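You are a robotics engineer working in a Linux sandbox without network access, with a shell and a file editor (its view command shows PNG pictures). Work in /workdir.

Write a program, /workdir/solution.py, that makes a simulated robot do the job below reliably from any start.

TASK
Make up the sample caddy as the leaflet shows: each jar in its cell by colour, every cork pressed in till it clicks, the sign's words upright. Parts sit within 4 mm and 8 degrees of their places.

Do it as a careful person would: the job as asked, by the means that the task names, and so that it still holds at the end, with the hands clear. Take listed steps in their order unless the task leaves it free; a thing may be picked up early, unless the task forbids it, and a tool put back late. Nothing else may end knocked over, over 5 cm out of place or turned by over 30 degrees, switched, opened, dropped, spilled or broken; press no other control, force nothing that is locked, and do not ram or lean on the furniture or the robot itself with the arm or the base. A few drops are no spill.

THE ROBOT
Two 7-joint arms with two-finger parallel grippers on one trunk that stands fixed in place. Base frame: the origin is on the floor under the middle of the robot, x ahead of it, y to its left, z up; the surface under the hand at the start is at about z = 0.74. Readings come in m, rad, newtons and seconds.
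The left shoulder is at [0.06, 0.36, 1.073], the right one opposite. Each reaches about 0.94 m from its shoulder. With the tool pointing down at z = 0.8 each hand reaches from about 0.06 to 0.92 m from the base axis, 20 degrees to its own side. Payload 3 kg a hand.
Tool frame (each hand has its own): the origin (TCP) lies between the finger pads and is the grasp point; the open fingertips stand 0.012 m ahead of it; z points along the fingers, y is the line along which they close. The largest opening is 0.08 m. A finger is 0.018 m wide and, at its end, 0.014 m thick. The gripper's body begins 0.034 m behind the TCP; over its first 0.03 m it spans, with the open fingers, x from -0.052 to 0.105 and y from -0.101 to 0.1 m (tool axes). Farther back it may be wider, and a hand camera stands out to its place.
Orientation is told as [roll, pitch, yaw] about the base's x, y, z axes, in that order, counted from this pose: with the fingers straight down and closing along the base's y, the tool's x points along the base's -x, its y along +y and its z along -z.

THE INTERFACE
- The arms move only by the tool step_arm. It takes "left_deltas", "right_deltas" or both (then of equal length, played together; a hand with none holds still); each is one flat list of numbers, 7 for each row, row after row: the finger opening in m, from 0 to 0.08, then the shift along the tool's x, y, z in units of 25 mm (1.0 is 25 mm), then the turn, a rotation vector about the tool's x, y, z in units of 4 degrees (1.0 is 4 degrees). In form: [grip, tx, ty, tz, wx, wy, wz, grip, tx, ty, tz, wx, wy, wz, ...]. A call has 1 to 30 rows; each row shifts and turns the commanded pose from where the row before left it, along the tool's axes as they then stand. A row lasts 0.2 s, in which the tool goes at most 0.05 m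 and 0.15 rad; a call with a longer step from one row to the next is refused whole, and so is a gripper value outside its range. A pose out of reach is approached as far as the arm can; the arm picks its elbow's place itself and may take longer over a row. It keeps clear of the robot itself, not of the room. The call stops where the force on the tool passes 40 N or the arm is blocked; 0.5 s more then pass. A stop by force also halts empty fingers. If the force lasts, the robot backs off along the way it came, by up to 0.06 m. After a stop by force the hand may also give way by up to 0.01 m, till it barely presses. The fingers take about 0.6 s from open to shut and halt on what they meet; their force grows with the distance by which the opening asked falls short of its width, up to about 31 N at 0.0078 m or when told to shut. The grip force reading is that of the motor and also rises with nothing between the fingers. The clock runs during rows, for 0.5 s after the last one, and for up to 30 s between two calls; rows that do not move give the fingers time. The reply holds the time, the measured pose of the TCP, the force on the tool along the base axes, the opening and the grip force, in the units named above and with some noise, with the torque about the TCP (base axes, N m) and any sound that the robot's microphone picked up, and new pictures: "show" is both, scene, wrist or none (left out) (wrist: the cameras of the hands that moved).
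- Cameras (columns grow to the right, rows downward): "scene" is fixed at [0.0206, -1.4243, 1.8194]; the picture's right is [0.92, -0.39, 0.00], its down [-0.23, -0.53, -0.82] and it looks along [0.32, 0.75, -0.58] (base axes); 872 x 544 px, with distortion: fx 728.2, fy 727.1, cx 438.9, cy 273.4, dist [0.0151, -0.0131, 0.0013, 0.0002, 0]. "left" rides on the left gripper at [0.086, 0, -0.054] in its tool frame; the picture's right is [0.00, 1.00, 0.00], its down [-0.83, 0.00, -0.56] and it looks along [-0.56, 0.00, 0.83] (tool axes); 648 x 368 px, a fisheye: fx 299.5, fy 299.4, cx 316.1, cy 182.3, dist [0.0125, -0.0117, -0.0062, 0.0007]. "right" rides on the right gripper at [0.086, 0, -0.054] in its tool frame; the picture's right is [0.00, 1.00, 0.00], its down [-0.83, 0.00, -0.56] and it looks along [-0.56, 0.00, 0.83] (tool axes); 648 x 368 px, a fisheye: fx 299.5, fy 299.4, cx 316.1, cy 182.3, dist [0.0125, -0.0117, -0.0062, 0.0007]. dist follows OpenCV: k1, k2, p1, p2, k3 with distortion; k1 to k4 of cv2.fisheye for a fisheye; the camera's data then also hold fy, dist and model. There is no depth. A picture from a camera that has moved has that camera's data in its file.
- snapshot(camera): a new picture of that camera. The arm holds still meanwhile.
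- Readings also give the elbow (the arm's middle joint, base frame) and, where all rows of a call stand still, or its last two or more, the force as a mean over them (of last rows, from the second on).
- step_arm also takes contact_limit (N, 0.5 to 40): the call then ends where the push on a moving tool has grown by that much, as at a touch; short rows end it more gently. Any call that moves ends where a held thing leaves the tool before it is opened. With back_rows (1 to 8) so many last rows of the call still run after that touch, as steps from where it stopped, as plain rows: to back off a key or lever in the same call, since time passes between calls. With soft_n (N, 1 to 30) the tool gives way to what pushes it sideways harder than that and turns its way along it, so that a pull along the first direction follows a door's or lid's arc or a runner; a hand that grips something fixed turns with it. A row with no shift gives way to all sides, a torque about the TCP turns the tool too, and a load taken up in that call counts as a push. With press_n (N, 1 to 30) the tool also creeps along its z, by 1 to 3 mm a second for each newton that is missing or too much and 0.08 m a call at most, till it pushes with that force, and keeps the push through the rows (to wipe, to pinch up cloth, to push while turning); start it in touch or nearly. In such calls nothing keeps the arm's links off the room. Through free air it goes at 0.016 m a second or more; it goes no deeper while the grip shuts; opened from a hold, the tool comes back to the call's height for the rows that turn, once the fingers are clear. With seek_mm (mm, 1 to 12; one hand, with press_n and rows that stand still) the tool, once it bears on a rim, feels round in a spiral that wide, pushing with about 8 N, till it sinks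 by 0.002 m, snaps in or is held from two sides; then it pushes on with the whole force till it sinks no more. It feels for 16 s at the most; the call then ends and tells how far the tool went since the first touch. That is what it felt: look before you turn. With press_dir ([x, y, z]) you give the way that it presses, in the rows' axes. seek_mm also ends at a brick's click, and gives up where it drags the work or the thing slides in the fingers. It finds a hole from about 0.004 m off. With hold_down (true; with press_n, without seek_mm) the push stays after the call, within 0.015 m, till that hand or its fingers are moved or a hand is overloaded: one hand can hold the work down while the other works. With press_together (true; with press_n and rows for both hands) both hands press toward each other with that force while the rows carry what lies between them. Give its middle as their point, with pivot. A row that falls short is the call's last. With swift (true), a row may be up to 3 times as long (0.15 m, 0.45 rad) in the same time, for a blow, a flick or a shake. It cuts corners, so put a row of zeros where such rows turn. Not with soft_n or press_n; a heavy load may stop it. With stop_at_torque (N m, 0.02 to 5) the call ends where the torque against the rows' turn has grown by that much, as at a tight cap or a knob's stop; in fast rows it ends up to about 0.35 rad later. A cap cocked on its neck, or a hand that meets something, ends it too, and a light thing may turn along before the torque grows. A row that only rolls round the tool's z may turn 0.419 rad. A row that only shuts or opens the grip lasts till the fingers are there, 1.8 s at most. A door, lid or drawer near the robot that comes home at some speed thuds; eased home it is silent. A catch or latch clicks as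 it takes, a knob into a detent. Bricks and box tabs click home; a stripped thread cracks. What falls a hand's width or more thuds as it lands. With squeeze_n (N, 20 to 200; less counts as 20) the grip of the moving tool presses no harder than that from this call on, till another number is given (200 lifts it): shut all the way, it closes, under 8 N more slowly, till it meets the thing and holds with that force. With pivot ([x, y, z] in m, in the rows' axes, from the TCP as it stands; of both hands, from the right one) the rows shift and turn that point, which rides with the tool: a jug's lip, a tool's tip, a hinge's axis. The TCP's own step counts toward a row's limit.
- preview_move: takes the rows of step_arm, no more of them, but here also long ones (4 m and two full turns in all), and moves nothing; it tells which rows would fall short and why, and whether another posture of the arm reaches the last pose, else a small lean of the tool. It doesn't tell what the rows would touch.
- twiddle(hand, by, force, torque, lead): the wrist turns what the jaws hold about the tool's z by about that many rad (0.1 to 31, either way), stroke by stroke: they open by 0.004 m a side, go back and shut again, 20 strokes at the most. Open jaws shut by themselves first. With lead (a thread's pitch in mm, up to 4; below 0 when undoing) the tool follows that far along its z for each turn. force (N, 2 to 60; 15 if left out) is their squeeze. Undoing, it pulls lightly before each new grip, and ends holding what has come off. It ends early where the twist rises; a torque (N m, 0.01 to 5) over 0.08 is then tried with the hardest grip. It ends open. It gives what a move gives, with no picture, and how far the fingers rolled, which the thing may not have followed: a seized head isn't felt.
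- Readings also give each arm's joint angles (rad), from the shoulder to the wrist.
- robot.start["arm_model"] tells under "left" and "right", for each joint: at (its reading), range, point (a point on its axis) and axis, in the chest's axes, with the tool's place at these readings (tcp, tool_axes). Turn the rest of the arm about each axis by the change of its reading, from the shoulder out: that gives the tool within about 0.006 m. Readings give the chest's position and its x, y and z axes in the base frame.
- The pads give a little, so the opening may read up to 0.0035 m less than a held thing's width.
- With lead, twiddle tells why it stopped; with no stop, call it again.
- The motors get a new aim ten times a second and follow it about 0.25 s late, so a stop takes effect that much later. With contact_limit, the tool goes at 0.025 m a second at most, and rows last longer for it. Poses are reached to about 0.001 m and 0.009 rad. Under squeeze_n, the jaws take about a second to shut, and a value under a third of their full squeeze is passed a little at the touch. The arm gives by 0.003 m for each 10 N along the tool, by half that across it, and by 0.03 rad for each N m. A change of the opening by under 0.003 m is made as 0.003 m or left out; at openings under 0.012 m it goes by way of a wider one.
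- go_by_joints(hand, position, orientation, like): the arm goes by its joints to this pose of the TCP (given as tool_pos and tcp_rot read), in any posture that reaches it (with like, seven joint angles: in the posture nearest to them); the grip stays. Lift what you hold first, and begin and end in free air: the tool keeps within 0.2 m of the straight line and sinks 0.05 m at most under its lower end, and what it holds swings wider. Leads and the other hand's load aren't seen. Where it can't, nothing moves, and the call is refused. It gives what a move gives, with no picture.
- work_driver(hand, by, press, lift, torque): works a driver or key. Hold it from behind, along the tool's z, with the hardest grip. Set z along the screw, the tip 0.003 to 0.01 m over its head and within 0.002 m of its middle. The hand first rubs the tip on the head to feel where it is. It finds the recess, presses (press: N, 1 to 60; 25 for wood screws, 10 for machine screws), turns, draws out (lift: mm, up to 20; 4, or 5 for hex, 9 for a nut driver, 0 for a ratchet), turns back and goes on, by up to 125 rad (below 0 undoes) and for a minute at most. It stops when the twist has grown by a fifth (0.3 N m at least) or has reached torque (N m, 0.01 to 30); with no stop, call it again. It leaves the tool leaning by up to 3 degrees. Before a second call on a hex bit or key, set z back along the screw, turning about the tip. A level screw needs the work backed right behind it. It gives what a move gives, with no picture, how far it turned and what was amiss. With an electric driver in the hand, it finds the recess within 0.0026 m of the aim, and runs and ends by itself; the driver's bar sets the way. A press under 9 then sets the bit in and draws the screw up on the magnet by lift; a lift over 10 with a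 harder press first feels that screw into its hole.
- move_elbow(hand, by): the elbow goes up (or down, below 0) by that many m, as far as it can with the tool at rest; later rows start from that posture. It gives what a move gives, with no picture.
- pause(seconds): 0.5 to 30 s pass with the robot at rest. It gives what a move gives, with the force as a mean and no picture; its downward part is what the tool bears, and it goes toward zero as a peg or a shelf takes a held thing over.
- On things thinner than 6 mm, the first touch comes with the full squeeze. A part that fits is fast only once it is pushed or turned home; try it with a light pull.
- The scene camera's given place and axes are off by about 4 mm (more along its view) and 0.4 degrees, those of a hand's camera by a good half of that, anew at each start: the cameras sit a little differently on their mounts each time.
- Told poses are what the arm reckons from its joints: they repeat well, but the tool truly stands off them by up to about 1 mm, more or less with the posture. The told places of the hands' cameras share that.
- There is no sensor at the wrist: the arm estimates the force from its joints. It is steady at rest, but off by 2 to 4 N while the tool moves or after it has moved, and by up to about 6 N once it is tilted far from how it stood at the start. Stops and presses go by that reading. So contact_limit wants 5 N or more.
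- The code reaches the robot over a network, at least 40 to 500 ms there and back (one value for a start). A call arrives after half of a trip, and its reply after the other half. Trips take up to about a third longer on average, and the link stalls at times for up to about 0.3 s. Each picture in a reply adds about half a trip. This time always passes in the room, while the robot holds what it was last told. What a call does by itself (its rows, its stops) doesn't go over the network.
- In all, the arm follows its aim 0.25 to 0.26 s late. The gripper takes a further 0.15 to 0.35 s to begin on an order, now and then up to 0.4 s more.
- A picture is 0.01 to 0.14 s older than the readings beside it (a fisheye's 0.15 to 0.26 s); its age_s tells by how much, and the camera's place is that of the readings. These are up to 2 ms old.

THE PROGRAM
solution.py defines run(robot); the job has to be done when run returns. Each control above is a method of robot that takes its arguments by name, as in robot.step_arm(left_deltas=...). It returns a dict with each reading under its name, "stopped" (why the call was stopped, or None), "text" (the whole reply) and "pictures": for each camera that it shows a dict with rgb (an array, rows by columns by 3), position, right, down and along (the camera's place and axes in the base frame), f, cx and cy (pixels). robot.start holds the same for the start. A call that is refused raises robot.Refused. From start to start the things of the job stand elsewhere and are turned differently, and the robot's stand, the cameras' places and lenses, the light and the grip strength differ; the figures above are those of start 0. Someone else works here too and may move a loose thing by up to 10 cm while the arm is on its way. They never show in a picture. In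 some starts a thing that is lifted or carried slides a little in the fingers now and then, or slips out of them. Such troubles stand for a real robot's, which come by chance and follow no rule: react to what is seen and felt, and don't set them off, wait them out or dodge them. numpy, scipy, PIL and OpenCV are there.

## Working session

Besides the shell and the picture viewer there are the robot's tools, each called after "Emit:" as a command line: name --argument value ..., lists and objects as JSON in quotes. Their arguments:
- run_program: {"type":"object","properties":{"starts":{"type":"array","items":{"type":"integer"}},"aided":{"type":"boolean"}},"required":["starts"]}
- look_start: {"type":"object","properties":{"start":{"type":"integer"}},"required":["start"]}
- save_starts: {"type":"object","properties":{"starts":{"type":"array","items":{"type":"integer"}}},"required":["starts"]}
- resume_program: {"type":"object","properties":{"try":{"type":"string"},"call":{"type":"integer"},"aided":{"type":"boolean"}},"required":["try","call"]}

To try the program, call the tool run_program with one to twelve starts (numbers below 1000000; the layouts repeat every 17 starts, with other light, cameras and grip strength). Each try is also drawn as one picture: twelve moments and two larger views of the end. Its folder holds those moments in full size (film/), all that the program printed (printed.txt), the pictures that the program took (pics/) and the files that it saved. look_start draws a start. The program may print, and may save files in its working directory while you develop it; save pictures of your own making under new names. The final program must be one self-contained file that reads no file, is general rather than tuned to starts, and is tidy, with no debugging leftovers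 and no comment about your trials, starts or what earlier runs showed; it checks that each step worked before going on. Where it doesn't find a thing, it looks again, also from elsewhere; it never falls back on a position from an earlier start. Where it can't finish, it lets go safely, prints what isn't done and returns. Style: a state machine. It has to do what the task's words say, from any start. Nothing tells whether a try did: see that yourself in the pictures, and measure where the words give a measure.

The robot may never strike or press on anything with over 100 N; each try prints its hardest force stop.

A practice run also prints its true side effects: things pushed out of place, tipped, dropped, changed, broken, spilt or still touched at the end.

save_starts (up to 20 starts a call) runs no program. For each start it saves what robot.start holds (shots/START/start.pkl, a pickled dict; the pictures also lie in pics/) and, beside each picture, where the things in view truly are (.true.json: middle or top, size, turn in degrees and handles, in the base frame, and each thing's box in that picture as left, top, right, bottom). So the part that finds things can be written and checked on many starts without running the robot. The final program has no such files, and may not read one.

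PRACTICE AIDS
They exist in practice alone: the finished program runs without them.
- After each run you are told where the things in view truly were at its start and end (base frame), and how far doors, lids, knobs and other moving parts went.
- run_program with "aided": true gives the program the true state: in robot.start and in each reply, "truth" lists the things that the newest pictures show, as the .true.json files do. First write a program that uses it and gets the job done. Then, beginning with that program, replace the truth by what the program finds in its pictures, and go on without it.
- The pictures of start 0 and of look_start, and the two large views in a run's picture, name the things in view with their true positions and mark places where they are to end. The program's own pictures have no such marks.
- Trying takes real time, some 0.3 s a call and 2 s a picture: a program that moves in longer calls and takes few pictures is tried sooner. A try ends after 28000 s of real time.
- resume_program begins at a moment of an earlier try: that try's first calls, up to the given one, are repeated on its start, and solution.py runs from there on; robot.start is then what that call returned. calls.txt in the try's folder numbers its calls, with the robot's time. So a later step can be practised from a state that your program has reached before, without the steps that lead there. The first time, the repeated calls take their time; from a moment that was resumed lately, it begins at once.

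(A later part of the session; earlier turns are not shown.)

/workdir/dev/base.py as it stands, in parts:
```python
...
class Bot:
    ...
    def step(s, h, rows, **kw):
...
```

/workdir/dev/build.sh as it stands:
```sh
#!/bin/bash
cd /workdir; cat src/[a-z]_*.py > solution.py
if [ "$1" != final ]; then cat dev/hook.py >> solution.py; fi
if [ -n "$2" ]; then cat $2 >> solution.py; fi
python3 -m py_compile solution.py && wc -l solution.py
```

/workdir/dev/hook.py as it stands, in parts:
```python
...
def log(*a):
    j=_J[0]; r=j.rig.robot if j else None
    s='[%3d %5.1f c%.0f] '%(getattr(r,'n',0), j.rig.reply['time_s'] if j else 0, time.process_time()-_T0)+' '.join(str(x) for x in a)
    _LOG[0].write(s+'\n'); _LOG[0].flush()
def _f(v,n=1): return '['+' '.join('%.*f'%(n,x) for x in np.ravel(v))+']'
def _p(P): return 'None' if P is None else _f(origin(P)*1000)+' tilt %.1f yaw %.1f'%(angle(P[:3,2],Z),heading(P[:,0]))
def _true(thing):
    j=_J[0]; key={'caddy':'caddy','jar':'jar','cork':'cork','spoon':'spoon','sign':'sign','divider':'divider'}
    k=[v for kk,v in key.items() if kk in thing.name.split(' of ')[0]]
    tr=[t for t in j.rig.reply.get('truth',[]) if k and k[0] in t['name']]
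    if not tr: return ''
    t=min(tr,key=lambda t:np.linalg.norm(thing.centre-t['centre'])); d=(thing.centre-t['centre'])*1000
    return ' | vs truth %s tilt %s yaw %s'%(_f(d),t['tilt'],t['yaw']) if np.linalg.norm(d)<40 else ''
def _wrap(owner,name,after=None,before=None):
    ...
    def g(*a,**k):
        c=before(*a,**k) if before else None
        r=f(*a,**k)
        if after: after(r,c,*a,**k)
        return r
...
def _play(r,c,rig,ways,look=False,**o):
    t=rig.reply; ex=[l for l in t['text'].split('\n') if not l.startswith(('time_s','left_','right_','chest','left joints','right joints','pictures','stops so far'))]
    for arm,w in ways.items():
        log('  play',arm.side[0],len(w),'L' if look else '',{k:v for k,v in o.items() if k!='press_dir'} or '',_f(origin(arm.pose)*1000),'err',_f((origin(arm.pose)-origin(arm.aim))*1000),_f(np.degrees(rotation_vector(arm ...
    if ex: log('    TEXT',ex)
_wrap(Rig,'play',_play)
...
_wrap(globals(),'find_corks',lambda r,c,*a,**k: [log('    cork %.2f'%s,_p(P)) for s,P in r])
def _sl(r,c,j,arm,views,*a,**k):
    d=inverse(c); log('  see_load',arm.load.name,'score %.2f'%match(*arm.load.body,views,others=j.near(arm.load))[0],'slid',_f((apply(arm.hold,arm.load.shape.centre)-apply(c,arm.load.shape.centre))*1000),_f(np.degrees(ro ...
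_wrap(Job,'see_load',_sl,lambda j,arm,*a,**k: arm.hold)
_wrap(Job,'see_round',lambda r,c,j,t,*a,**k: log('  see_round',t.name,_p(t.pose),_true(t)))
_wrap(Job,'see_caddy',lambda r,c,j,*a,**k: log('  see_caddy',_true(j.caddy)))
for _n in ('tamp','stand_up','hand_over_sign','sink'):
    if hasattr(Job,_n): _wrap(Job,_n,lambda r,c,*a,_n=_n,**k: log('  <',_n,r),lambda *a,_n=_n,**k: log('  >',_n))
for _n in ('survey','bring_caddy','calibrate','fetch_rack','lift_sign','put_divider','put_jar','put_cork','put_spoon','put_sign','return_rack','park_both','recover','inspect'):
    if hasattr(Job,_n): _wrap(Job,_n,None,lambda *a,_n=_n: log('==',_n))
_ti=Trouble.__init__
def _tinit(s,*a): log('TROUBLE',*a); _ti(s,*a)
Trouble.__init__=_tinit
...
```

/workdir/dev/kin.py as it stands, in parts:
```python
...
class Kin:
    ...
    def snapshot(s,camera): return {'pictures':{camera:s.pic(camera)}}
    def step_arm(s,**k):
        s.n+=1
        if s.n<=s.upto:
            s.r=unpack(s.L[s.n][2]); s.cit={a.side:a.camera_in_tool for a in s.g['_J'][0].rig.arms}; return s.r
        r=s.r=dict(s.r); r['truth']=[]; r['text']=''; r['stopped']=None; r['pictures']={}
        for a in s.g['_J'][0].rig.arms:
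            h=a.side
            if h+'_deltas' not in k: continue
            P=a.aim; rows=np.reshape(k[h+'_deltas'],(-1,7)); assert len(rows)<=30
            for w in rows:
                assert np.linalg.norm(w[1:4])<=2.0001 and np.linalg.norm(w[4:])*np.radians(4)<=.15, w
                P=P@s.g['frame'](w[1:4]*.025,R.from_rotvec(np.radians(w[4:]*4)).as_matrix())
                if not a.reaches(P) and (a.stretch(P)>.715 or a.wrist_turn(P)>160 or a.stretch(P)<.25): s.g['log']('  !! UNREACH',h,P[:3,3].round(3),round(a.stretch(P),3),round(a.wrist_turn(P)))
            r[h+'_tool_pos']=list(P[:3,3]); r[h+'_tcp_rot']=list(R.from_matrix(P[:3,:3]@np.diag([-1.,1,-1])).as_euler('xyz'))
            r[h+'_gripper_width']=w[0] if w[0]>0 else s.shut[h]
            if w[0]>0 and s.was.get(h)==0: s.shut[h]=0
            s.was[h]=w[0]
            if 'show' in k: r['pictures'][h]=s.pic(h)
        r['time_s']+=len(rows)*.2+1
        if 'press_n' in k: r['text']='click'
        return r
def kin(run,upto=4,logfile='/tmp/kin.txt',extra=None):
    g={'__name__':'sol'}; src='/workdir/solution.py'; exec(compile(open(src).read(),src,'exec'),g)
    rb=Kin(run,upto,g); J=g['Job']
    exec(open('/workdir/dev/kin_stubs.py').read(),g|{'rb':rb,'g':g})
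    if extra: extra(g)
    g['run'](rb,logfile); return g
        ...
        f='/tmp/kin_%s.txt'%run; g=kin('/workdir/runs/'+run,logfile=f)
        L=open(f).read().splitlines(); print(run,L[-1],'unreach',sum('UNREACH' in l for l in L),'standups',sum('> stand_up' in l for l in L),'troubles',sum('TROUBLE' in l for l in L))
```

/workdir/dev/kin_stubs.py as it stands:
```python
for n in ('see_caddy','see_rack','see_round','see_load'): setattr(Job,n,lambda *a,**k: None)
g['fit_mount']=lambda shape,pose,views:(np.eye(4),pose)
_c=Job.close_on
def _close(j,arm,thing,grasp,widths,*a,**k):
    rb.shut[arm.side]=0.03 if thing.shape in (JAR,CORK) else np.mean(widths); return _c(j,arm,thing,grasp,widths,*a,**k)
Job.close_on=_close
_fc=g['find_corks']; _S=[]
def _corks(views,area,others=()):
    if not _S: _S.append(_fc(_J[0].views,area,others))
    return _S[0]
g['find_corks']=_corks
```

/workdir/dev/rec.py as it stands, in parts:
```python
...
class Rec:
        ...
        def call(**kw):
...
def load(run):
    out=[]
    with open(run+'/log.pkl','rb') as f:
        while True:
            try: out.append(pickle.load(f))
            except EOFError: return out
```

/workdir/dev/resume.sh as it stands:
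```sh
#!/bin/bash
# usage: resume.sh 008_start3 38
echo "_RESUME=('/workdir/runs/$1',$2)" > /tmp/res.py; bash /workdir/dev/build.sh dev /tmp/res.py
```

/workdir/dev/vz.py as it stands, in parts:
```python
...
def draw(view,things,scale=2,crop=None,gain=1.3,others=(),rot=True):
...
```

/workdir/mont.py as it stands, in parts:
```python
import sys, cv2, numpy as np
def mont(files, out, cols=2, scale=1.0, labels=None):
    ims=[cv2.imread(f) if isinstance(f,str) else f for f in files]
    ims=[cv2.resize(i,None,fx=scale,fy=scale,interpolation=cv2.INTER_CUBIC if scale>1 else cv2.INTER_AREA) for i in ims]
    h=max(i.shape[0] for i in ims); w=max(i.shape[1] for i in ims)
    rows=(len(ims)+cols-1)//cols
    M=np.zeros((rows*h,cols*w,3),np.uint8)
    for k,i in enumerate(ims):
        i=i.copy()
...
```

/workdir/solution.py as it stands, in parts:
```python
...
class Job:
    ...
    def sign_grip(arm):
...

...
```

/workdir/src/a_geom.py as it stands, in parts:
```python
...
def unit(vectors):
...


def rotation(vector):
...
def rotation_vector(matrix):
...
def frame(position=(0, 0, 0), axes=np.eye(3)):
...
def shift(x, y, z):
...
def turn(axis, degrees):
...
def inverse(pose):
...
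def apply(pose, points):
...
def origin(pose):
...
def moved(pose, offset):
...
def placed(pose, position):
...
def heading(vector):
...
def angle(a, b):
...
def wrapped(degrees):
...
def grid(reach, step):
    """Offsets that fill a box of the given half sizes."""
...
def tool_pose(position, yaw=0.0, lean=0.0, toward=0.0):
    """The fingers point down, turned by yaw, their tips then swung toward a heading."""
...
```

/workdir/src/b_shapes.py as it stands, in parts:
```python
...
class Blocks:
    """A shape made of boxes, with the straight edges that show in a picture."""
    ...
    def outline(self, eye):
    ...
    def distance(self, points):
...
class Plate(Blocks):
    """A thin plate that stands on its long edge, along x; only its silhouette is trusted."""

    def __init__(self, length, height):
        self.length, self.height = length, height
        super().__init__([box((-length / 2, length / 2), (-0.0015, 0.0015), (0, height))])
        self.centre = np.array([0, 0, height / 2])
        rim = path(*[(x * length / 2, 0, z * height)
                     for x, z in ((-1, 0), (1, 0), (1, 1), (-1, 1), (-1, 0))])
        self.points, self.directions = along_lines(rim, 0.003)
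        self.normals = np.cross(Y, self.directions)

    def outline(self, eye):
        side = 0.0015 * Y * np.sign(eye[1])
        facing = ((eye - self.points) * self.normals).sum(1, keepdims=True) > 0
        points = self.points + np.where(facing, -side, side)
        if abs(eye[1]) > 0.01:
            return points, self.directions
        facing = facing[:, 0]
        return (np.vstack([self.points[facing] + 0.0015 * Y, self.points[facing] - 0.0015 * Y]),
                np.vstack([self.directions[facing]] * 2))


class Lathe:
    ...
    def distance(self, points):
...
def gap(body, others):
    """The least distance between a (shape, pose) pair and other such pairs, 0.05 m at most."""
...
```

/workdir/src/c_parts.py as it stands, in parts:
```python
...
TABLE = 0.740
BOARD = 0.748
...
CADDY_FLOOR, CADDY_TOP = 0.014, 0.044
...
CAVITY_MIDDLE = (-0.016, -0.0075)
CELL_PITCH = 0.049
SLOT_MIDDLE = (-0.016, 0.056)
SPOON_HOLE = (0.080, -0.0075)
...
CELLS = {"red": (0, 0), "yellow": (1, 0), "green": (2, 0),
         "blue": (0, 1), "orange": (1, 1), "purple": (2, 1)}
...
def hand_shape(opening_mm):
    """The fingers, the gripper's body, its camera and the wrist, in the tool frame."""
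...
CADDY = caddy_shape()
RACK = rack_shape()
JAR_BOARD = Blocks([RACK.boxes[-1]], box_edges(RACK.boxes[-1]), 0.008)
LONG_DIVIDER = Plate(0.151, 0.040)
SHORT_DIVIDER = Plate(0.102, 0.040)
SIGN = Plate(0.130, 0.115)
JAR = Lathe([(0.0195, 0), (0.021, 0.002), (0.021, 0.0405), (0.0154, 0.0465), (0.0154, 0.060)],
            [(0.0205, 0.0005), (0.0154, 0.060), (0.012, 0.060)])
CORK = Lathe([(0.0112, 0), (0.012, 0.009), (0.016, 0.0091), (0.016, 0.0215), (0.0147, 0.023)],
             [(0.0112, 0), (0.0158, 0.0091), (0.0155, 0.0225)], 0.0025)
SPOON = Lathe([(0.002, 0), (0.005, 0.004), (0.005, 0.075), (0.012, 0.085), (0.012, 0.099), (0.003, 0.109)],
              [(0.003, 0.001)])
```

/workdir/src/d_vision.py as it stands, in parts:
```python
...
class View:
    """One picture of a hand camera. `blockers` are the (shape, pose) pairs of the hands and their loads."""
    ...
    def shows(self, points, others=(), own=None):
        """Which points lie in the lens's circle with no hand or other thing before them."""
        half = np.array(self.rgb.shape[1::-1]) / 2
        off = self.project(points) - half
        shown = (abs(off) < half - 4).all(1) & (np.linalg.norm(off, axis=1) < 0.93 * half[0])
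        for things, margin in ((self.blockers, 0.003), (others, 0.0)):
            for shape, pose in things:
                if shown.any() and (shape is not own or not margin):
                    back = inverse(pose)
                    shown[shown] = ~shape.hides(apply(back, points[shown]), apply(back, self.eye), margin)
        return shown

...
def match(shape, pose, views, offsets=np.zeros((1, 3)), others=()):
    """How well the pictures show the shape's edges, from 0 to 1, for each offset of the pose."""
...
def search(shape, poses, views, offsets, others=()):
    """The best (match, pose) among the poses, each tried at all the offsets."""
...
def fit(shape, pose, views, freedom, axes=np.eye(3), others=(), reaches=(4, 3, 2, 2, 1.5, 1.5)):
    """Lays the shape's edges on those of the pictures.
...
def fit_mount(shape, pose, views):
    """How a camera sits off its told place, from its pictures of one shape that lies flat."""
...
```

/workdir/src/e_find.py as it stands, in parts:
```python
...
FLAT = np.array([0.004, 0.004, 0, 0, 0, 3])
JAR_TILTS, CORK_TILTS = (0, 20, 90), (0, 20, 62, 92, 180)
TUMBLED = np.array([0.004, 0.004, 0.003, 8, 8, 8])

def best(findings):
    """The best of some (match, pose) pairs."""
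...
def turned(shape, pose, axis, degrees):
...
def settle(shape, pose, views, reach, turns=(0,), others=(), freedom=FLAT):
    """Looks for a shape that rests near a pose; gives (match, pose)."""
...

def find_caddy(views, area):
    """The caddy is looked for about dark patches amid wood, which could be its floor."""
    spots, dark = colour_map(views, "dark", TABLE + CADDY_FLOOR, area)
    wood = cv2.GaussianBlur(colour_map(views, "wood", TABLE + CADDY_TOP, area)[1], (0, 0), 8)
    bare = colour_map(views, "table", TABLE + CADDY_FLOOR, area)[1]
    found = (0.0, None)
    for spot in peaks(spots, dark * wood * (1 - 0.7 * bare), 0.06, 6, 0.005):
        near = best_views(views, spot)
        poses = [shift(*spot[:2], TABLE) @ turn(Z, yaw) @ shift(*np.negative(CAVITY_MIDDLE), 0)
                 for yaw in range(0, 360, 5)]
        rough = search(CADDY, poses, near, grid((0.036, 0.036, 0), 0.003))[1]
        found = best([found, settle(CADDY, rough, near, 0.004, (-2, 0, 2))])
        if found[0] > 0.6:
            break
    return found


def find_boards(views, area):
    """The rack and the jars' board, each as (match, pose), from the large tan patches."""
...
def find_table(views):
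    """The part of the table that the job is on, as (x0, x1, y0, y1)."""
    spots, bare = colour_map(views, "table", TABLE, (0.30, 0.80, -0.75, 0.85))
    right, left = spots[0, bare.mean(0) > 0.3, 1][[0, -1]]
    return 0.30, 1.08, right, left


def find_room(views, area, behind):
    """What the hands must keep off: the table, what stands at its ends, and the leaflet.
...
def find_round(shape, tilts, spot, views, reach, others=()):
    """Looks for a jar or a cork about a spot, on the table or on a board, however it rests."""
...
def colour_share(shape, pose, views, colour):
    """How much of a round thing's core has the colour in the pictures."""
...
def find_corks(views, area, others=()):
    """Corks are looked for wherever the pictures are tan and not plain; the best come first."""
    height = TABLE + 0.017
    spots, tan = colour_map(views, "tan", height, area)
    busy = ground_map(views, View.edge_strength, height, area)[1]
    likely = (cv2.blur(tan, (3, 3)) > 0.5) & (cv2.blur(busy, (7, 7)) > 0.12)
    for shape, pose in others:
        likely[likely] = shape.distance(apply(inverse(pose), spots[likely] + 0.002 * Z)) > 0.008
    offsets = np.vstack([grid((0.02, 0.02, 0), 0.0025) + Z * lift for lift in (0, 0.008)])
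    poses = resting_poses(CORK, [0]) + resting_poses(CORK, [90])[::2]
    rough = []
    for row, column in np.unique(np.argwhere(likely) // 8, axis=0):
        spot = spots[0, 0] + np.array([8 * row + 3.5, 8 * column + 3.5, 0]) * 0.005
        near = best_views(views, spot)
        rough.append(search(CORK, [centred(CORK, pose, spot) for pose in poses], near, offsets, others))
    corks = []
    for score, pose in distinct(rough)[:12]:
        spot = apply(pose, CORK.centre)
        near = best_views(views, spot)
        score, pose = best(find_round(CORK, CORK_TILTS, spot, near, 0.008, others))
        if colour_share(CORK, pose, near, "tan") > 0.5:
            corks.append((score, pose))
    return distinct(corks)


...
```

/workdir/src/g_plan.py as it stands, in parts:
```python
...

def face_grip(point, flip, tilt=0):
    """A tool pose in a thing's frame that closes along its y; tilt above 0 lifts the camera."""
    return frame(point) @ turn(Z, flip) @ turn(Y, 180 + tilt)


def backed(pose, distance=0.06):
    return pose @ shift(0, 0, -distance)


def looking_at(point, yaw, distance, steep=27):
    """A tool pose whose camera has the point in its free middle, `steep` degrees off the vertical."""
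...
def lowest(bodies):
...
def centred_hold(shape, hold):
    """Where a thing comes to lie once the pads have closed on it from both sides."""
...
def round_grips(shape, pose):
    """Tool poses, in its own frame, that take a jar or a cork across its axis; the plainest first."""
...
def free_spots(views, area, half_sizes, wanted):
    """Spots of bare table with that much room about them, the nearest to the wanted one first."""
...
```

View /workdir/v/a.png

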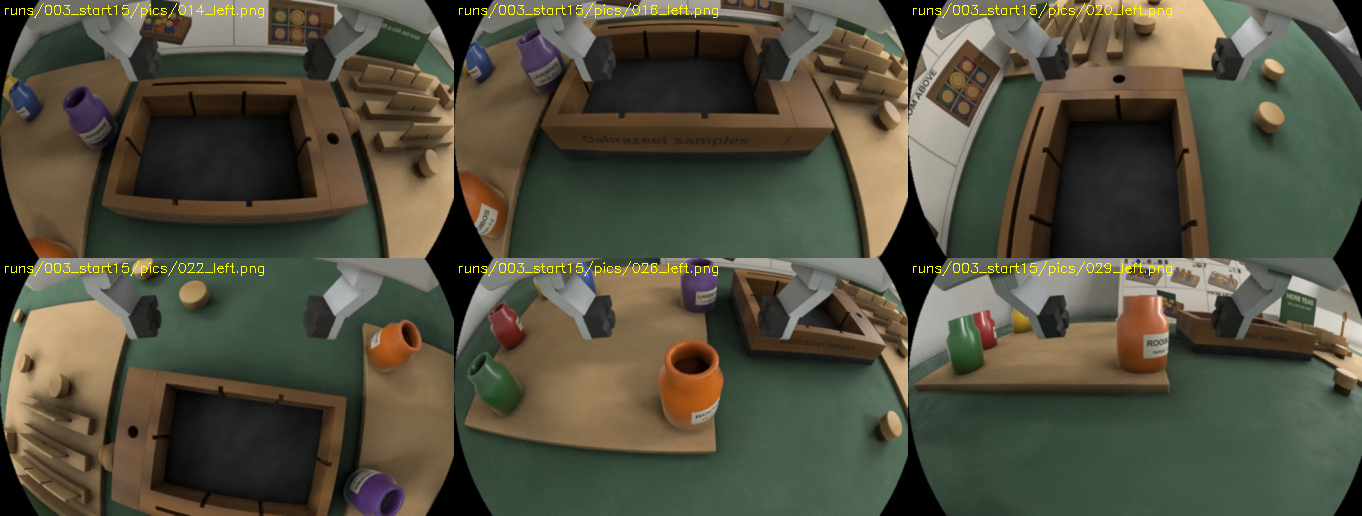

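```bash
cd /workdir; python3 - <<'E'
import cv2,glob
from mont import mont
fs=['runs/003_start15/pics/%s.png'%n for n in ('004_left','007_left','009_left','011_left')]
mont([cv2.convertScaleAbs(cv2.rotate(cv2.imread(f),cv2.ROTATE_180),alpha=1.3) for f in fs],'v/a.png',2,1.3,fs)
E
```

```text
(no output)
```

View /workdir/v/a.png

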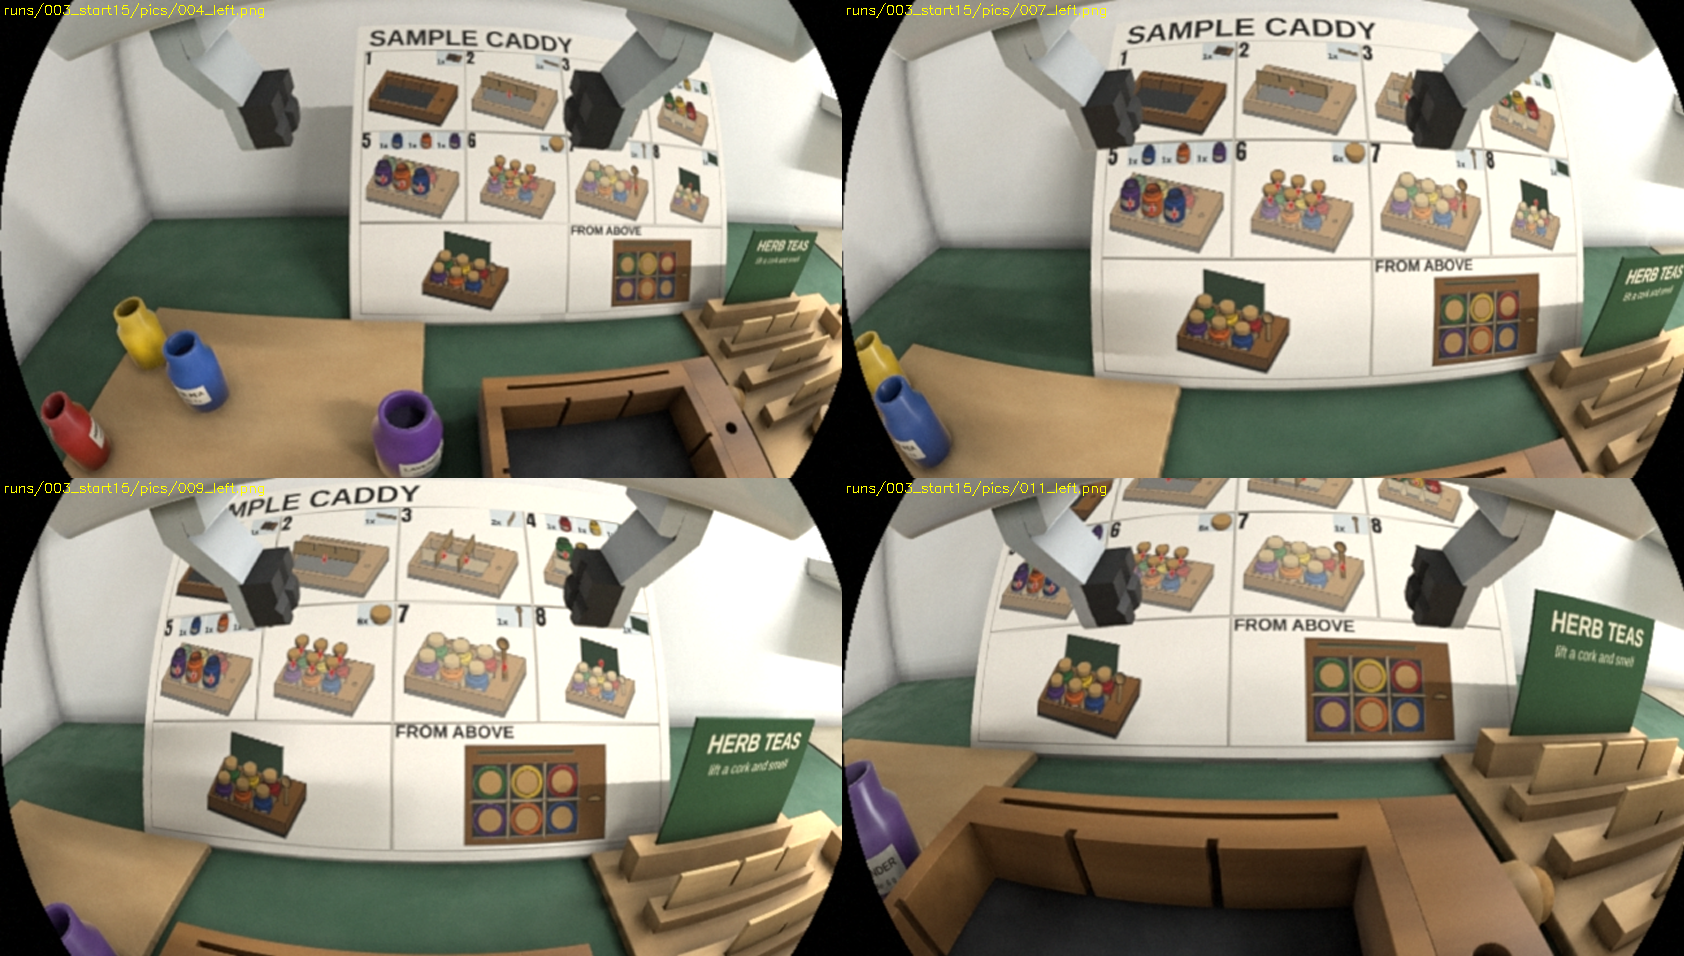

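```bash
cd /workdir
python3 - <<'E'
p='src/b_shapes.py'; s=open(p).read()
s=s.replace('''        self.normals = np.cross(Y, self.directions)

''','''        self.normals = np.cross(Y, self.directions)
        self.corners = Blocks(self.boxes, [(np.add(corner, 0.001 * Y), np.add(corner, -0.001 * Y))
                                           for corner, _ in rim], 0.0002)

''').replace('''        facing = facing[:, 0]
        return (np.vstack([self.points[facing] + 0.0015 * Y, self.points[facing] - 0.0015 * Y]),
                np.vstack([self.directions[facing]] * 2))
''','''        facing = facing[:, 0]
        corners, across = self.corners.outline(eye)
        return (np.vstack([self.points[facing] + 0.0015 * Y, self.points[facing] - 0.0015 * Y, corners]),
                np.vstack([self.directions[facing]] * 2 + [across]))
''').replace('"""A thin plate that stands on its long edge, along x; only its silhouette is trusted."""','"""A thin plate that stands on its long edge, along x; it shows its rim, or edge-on both faces."""')
open(p,'w').write(s)
p='src/c_parts.py'; s=open(p).read()
s=s.replace('''[(0.0195, 0), (0.021, 0.002), (0.021, 0.0405), (0.0154, 0.0465), (0.0154, 0.060)],
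            [(0.0205, 0.0005), (0.0154, 0.060), (0.012, 0.060)])''','''[(0.0198, 0), (0.0213, 0.002), (0.0213, 0.0405), (0.0155, 0.0465), (0.0155, 0.060)],
            [(0.0208, 0.0005), (0.0155, 0.060), (0.0123, 0.060)])''')
open(p,'w').write(s)
E
cat > /tmp/t2.py <<'E'
exec(open('/workdir/dev/vz.py').read())
import pickle
D=pickle.load(open('/tmp/D.pkl','rb'))
def mk(p,hands):
    v=View.__new__(View); v.__dict__.update(p); v.blockers=[(hand_shape(round(w*1000)),P) for w,P in hands]; return v
def f(v): return np.round(v,1)
for kind,name,before,after,vs,hands,tr in D:
    if kind!='load': continue
    views=[mk(v,hands) for v in vs]
    shape={'sign':SIGN,'long divider':LONG_DIVIDER,'short divider':SHORT_DIVIDER}.get(name,CORK if 'cork' in name else JAR)
    tool=min((P for w,P in hands),key=lambda P:np.linalg.norm(origin(P)-apply(before,shape.centre)))
    t=min(tr,key=lambda t:np.linalg.norm(apply(before,shape.centre)-t['centre']))
    print(name,'prior vs truth',f((apply(before,shape.centre)-t['centre'])*1000))
    for fr in ([.002,.001,.0007,.3,.7,.3],[.003,.001,.003,.3,3,.3]):
        pose=search(shape,[before],views,grid((.004,.002,0),.0005)@tool[:3,:3].T)[1]
        pose=fit(shape,pose,views,np.array(fr),tool[:3,:3],reaches=(6,4,3,2,2,1.5,1.5))
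        d=inverse(tool)@pose@inverse(before)@tool
        print('    %.2f'%match(shape,pose,views)[0],'slid',f(tool[:3,:3].T@(apply(pose,shape.centre)-apply(before,shape.centre))*1000),f(np.degrees(rotation_vector(d[:3,:3]))),'vs truth',f((apply(pose,shape.centre)-t['centre'])*1000))
E
python3 /tmp/t2.py
```

```text
sign prior vs truth [ 0.2  1.6 -0.1]
    0.80 slid [ 3.3 -0.9 -0.1] [-0.2 -0.1 -0. ] vs truth [ 1.1 -1.3 -1.7]
    0.85 slid [ 2.9 -0.8 -0.7] [-0.2  0.6 -0.1] vs truth [ 1.  -1.3 -0.9]
long divider prior vs truth [ 0.3  1.1 -0.2]
    0.80 slid [ 0.2 -1.1 -0.1] [-0.1  0.   0.1] vs truth [ 1.4  0.8 -0.1]
    0.80 slid [ 0.3 -1.2 -1. ] [-0.1 -0.   0.1] vs truth [1.4 0.7 0.8]
short divider prior vs truth [0.3 0.6 0.2]
    0.69 slid [-2.   0.4 -0.1] [-0.1  0.   0.1] vs truth [2.3 1.  0.3]
    0.80 slid [-1.6  0.4 -1.1] [-0.2 -1.3  0.1] vs truth [1.9 1.  1.3]
short divider prior vs truth [ 1.4 -0.4 -0.4]
    0.80 slid [-1.1  0.6  0.1] [-0.  -0.7  0. ] vs truth [ 2.5  0.1 -0.5]
    0.80 slid [-0.7  0.6 -1.1] [-0.  -1.2  0. ] vs truth [2.1 0.1 0.7]
sign prior vs truth [ 0.2 -1.1 -0.9]
    0.60 slid [ 5.9  2.  -0.6] [ 0.1 -0.3 -0. ] vs truth [ 2.2  4.3 -3.3]
    0.64 slid [ 5.4  2.1 -1.8] [ 0.1 -0.1 -0.1] vs truth [ 2.2  4.5 -2.1]
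red jar prior vs truth [-0.   0.2  0.5]
    0.76 slid [ 0.1 -0.7 -0.2] [ 0.  -0.2  0. ] vs truth [-0.6 -0.2  0.7]
    0.74 slid [-0.2 -0.8 -0.2] [-0.   1.1  0. ] vs truth [-0.4 -0.5  0.7]
yellow jar prior vs truth [ 0.9 -1.  -0.6]
    0.73 slid [ 1.8 -0.6 -0.2] [ 0.  -0.2  0. ] vs truth [-0.9 -0.2 -0.4]
    0.73 slid [ 2.2 -0.7 -0.8] [ 0.  -0.7  0. ] vs truth [-1.2  0.   0.2]
green jar prior vs truth [-0.9  0.4  0.3]
    0.70 slid [ 0.3 -0.7 -0. ] [ 0.  -0.2 -0. ] vs truth [-1.6  0.1  0.3]
    0.69 slid [-0.2 -0.7  0.1] [-0.   1.2  0. ] vs truth [-1.3 -0.3  0.2]
blue jar prior vs truth [-0.8  0.3 -0.4]
    0.77 slid [ 0.7 -0.8 -0.1] [ 0.1 -0.3  0. ] vs truth [-1.8  0.2 -0.3]
    0.78 slid [ 0.3 -0.8 -0.3] [ 0.   0.9 -0. ] vs truth [-1.6 -0.1 -0.1]
orange jar prior vs truth [-0.8  0.5 -0.1]
    0.76 slid [ 0.1 -1.1 -0.1] [ 0.  -0.2  0. ] vs truth [-1.6 -0.2 -0. ]
    0.77 slid [-0.3 -1.2  0.1] [-0.   0.7  0. ] vs truth [-1.4 -0.5 -0.2]
purple jar prior vs truth [-0.5  0.1 -0.4]
    0.72 slid [ 0.6 -0.5 -0.2] [ 0.  -0.2  0. ] vs truth [-1.3  0.2 -0.2]
    0.71 slid [ 0.9 -0.5 -0.7] [ 0.  -0.6  0. ] vs truth [-1.5  0.5  0.3]
sign prior vs truth [-0.1  3.4  0.8]
    0.63 slid [ 3.8  1.5 -0.6] [0.1 0.4 0.1] vs truth [-1.6 -0.2 -0.5]
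    0.63 slid [ 3.7  1.5 -0.8] [0.1 0.6 0.1] vs truth [-1.6 -0.2 -0.4]
cork of the red jar prior vs truth [ 1.3  1.5 -0.2]
    0.48 slid [-0.3 -0.6 -0.1] [ 0.   0.1 -0. ] vs truth [ 2.   1.3 -0.1]
    0.47 slid [ 0.  -0.6 -0.3] [ 0.   0.4 -0. ] vs truth [1.8 1.1 0.1]
```

```bash
cd /workdir; cat > /tmp/t2.py <<'E'
exec(open('/workdir/dev/vz.py').read())
import pickle
D=pickle.load(open('/tmp/D.pkl','rb'))
def mk(p,hands):
    v=View.__new__(View); v.__dict__.update(p); v.blockers=[(hand_shape(round(w*1000)),P) for w,P in hands]; return v
out=[]
for kind,name,before,after,vs,hands,tr in D:
    if name=='sign':
        for v in vs: out.append(draw(mk(v,hands),[(SIGN,after)],2,(400,368),gain=1.6)) if len(out)<4 else 0
mont(out,'/workdir/v/a.png',2,0.85,['']*20)
E
python3 /tmp/t2.py
```

```text
(no output)
```

View /workdir/v/a.png

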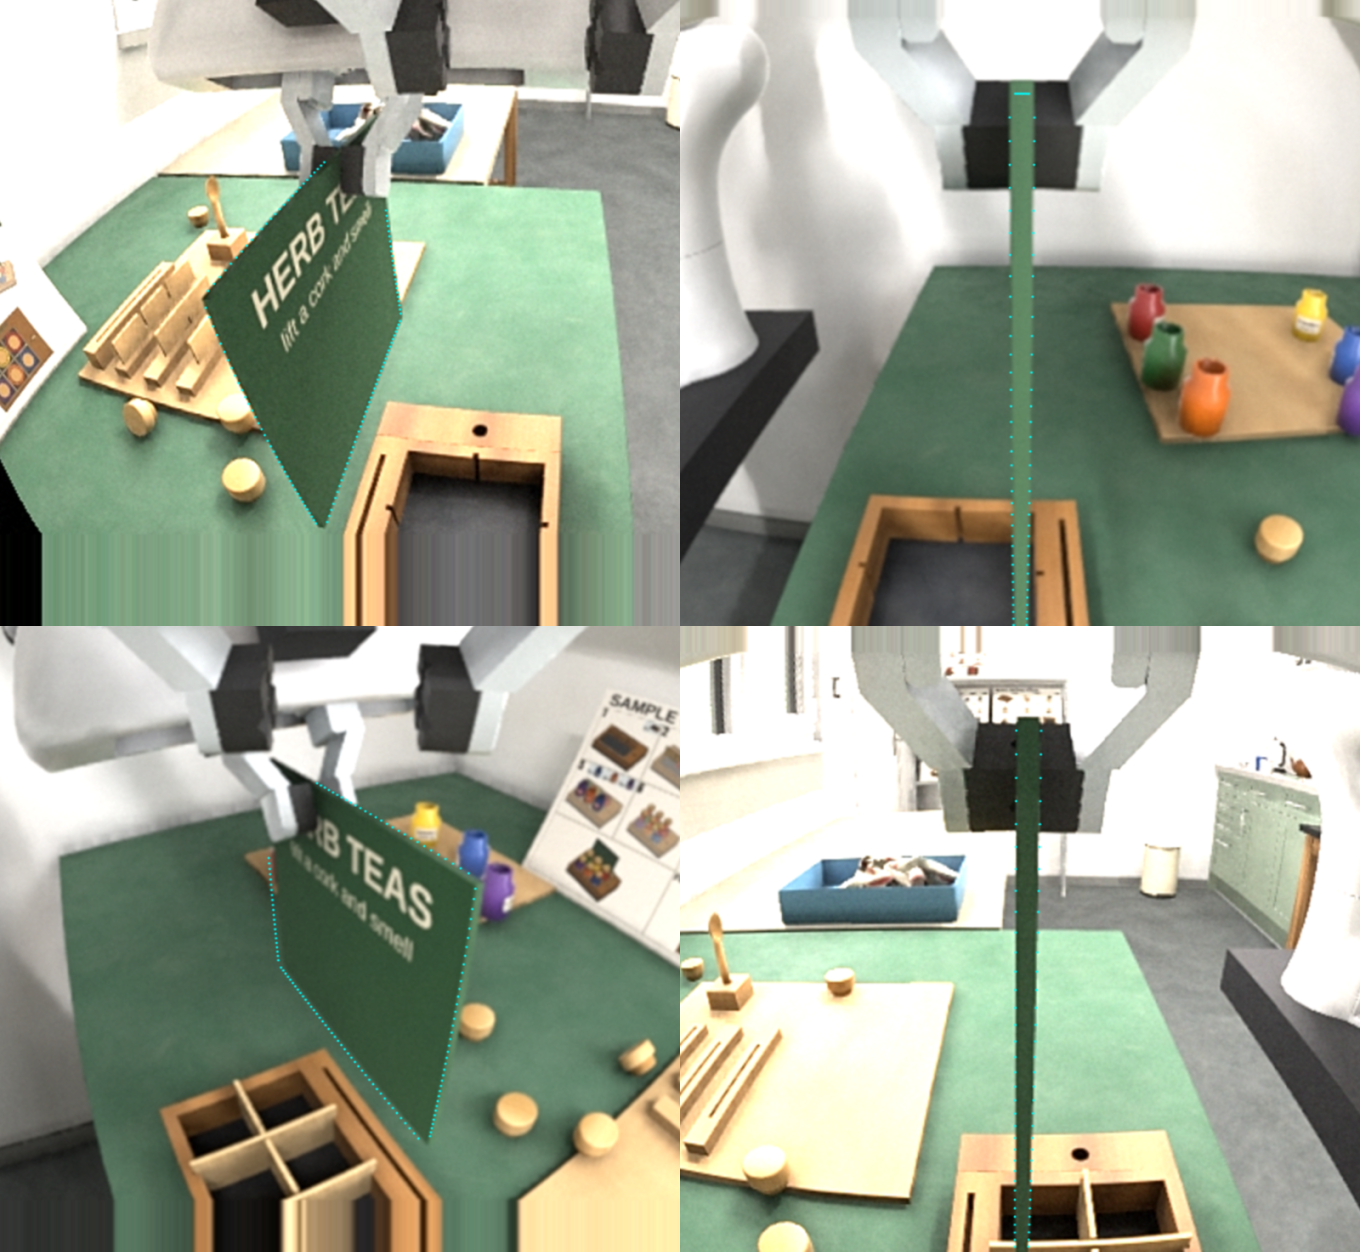

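```bash
cd /workdir; cat > src/f_arm.py <<'E'
# ------------------------------------------------------------------ the robot

class Trouble(Exception):
    """A step did not work out."""


class Thing:
    """Something on the table; `sure` is false while it has to be looked for."""

    def __init__(self, name, shape, pose=None):
        self.name, self.shape, self.pose = name, shape, pose
        self.sure = pose is not None

    @property
    def body(self):
        return self.shape, self.pose

    @property
    def centre(self):
        return apply(self.pose, self.shape.centre)

    def seen_at(self, pose):
        self.pose, self.sure = pose, True

    def missed(self, why):
        self.sure = False
        return Trouble(f"the {self.name} {why}")


class Rig:
    """Both arms, and the robot's latest reply."""

    def __init__(self, robot):
        self.robot, self.reply = robot, robot.start
        self.left, self.right = Arm(self, "left"), Arm(self, "right")
        self.arms = (self.left, self.right)

    def other(self, arm):
        return self.left if arm is self.right else self.right

    def play(self, ways, look=False, **options):
        """Takes arms through their lists of poses, a row for each; gives the new views, if any."""
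        count = max(map(len, ways.values())) + look
        ways = {arm: way + way[-1:] * (count - len(way)) for arm, way in ways.items()}
        for first in range(0, count, 30):
            parts = {arm: way[first:first + 30] for arm, way in ways.items()}
            rows = {f"{arm.side}_deltas": arm.rows(part) for arm, part in parts.items()}
            if look and first + 30 >= count:
                options["show"] = "wrist"
            try:
                self.reply = self.robot.step_arm(**rows, **options)
            except self.robot.Refused as refusal:
                raise Trouble(str(refusal)) from refusal
            for arm, part in parts.items():
                arm.follow(part, pressing="press_n" in options)
            for arm in self.arms:
                arm.check_load()
            if self.reply["stopped"]:
                break
        return [self.view(arm, self.reply) for arm in ways if "show" in options]

    def view(self, arm, reply=None):
        picture = (reply or self.robot.snapshot(camera=arm.side))["pictures"][arm.side]
        loads = [each.load.body for each in self.arms if each.load]
        return View(picture, arm.mount, [each.hand for each in self.arms] + loads)

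    def travel(self, routes, look=False):
        """Moves arms through free air, each by way of its own list of poses."""
        views = self.play({arm: arm.way(route) for arm, route in routes.items()}, look)
        if self.reply["stopped"]:
            raise Trouble(self.reply["stopped"])
        for arm, route in routes.items():
            if np.linalg.norm(origin(arm.pose) - origin(route[-1])) > 0.025:
                raise Trouble(f"the {arm.side} hand fell short of its aim")
        return views


class Arm:
    """One arm: its readings, the pose it was last told (`aim`), and what it holds.

    `hold` is the load's pose in the tool frame.
    """

    def __init__(self, rig, side):
        self.rig, self.side = rig, side
        self.outward = 1 if side == "left" else -1
        self.shoulder = np.add(rig.reply["chest position"], rig.reply["arm_model"][side]["point"][0])
        self.aim, self.opening = self.pose, 0.08
        self.mount = np.eye(4)
        self.load, self.hold, self.held_width = None, None, None
        self.first_view = View(rig.reply["pictures"][side], self.mount, [])
        self.camera_in_tool = inverse(self.pose) @ self.first_view.told

    @property
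    def pose(self):
        axes = Rotation.from_euler("xyz", self.rig.reply[f"{self.side}_tcp_rot"]).as_matrix()
        return frame(self.rig.reply[f"{self.side}_tool_pos"], axes) @ turn(Y, 180)

    @property
    def width(self):
        return self.rig.reply[f"{self.side}_gripper_width"]

    @property
    def hand(self):
        return hand_shape(round(1000 * self.width)), self.pose

    def bodies(self, pose, opening=None):
        """The hand and its load as they would be with the tool at a pose."""
        hand = hand_shape(round(1000 * (self.width if opening is None else opening))), pose
        return [hand] + ([(self.load.shape, pose @ self.hold)] if self.load else [])

    def imagined_view(self, pose, blockers):
        view = copy.copy(self.first_view)
        view.camera, view.blockers = pose @ self.camera_in_tool, self.bodies(pose) + blockers
        return view

    # ---- reach

    def attitude(self, pose):
        """The tool's swing from straight down and its yaw (rad), the yaw as the wrist can turn to it."""
        swing = unit(np.cross(-Z, pose[:3, 2])) * math.radians(angle(-Z, pose[:3, 2]))
        yaw = heading(-rotation(swing).T @ pose[:3, 0])
        middle = self.middle_yaw(pose)
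        return np.r_[swing[:2], math.radians(middle + wrapped(yaw - middle))]

    def middle_yaw(self, pose):
        return heading(origin(pose) - 0.2 * pose[:3, 2] - self.shoulder) - 45 * self.outward

    def stretch(self, pose):
        """How far the wrist is from the shoulder; the straight arm spans 0.72 m."""
        along = pose[:3, 2]
        flange = origin(pose) - 0.207 * along - self.shoulder
        return np.linalg.norm(flange - 0.088 * unit(flange - along * (flange @ along)))

    def wrist_turn(self, pose):
        return abs(math.degrees(self.attitude(pose)[2]) - self.middle_yaw(pose))

    def reaches(self, *poses):
        return all(0.26 < self.stretch(pose) < 0.708 and self.wrist_turn(pose) < 148 for pose in poses)

    def effort(self, pose):
        return np.linalg.norm(self.attitude(pose) - self.attitude(self.aim))

    # ---- moves

    def way(self, route, step=0.04):
        """A pose for each row, straight from the aim through the poses of the route."""
        poses = []
        for start, end in zip([self.aim] + route, route):
            before, after = (np.r_[origin(pose), self.attitude(pose)] for pose in (start, end))
            change = after - before
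            count = math.ceil(max(np.linalg.norm(change[:3]) / step, np.linalg.norm(change[3:]) / 0.125, 0.1))
            for x, y, z, swing_x, swing_y, yaw in np.linspace(before, after, count + 1)[1:]:
                poses.append(frame((x, y, z), rotation((swing_x, swing_y, 0)) @ rotation(Z * yaw)) @ turn(Y, 180))
        return poses

    def rows(self, way):
        steps = [inverse(before) @ after for before, after in zip([self.aim] + way, way)]
        return [float(value) for step in steps for value in
                (self.opening, *origin(step) / 0.025, *np.degrees(rotation_vector(step[:3, :3])) / 4)]

    def follow(self, way, pressing):
        """Brings the aim up to date after a call. A press shifts it unseen, which shows in the next free move."""
        reply, pose = self.rig.reply, self.pose
        if "commanded pose is now the measured" in reply["text"]:
            self.aim = pose
        elif reply["stopped"]:
            spots = [placed(end, origin(start) + share * (origin(end) - origin(start)))
                     for start, end in zip([self.aim] + way, way) for share in np.linspace(0, 1, 21)]
            self.aim = min(spots, key=lambda spot: np.linalg.norm(origin(spot) - origin(pose))
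                           + 0.1 * np.linalg.norm(spot[:3, :3] - pose[:3, :3]))
        else:
            self.aim = way[-1]
        if not pressing and np.linalg.norm(reply[f"{self.side}_ft_force"]) < 6:
            if np.linalg.norm(origin(pose) - origin(self.aim)) > 0.0018:
                self.aim = placed(self.aim, origin(pose))
            if np.linalg.norm(rotation_vector(pose[:3, :3].T @ self.aim[:3, :3])) > 0.012:
                self.aim = placed(pose, origin(self.aim))

    def go(self, *route, look=False):
        return self.rig.travel({self: list(route)}, look)

    def creep(self, target, limit=9):
        """Goes slowly to a pose and tells whether it got there without a touch."""
        self.rig.play({self: self.way([target], 0.01)}, contact_limit=limit)
        return not self.rig.reply["stopped"]

    def steer(self, target):
        """Moves by the measured miss, which is finer than aiming at the target itself."""
        swing = target[:3, :3] @ self.pose[:3, :3].T
        if np.linalg.norm(rotation_vector(swing)) < 0.004:
            swing = np.eye(3)
        self.go(frame(origin(self.aim) + origin(target) - origin(self.pose), swing @ self.aim[:3, :3]))

    def press(self, force, rows=2, **options):
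        """Presses straight down."""
        down = [float(value) for value in self.aim[:3, :3].T @ -Z]
        self.rig.play({self: [self.aim] * rows}, press_n=force, press_dir=down, **options)

    def heard_click(self):
        return any(sound in self.rig.reply["text"].partition("heard:")[2] for sound in ("snap", "click"))

    # ---- the fingers

    def jaws(self, opening):
        self.opening = opening
        self.rig.play({self: [self.aim]})

    def take(self, thing, hold):
        self.load, self.hold, self.held_width = thing, hold, self.width
        thing.seen_at(self.pose @ hold)

    def check_load(self):
        if self.load:
            self.load.pose = self.pose @ self.hold
            if self.width < 0.4 * self.held_width:
                lost, self.load = self.load, None
                raise lost.missed("has slipped out of the fingers")

    def release(self, opening):
        self.load = None
        self.jaws(opening)


E
python3 - <<'E'
p='src/d_vision.py'; s=open(p).read()
s=s.replace('''        for things, margin in ((self.blockers, 0.003), (others, 0.0)):
            for shape, pose in things:
                if shown.any() and (shape is not own or not margin):
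''','''        blockers = [(shape, pose) for shape, pose in self.blockers if shape is not own]
        for things, margin in ((blockers, 0.002), (others, 0.0)):
            for shape, pose in things:
                if shown.any():
''')
open(p,'w').write(s)
p='src/e_find.py'; s=open(p).read()
s=s.replace('''def find_caddy(views, area):''','''def scan(shape, pose, views):
    """Looks for a flat-lying shape that has been pushed away from a pose."""
    offsets = grid((0.03, 0.03, 0), 0.003)
    rough = best(search(shape, [moved(turned(shape, pose, Z, degrees), tile) for degrees in range(-30, 31, 5)],
                        views, offsets) for tile in grid((0.12, 0.12, 0), 0.06) if np.linalg.norm(tile) < 0.15)
    return settle(shape, rough[1], views, 0.004, (-2, 0, 2))


def find_caddy(views, area):''')
s=s.replace('''        if colour_share(CORK, pose, near, "tan") > 0.5:
            corks.append((score, pose))''','''        if colour_share(CORK, pose, near, "tan") > 0.5 and gap((CORK, pose), others) > -0.005:
            corks.append((score, pose))''')
s=s.replace('''    right, left = spots[0, bare.mean(0) > 0.3, 1][[0, -1]]
    return 0.30, 1.08, right, left
''','''    ys = spots[0, bare.mean(0) > 0.3, 1]
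    return (0.30, 1.08, ys[0], ys[-1]) if len(ys) > 100 else None
''')
open(p,'w').write(s)
E
cat > src/h_job.py <<'E'
# ------------------------------------------------------------------ what stands where

class Stage(enum.Enum):
    LOOSE = enum.auto()
    PUT_IN = enum.auto()
    PRESSED = enum.auto()
    DONE = enum.auto()


class Part(Thing):
    """A thing that goes into the caddy: its seat there, and how far above it it first meets a rim."""

    def __init__(self, name, shape, seat, entry, colour=None, in_rack=None):
        super().__init__(name, shape)
        self.seat, self.entry, self.colour, self.in_rack = seat, entry, colour, in_rack
        self.stage, self.searches = Stage.LOOSE, 0


def cell(colour):
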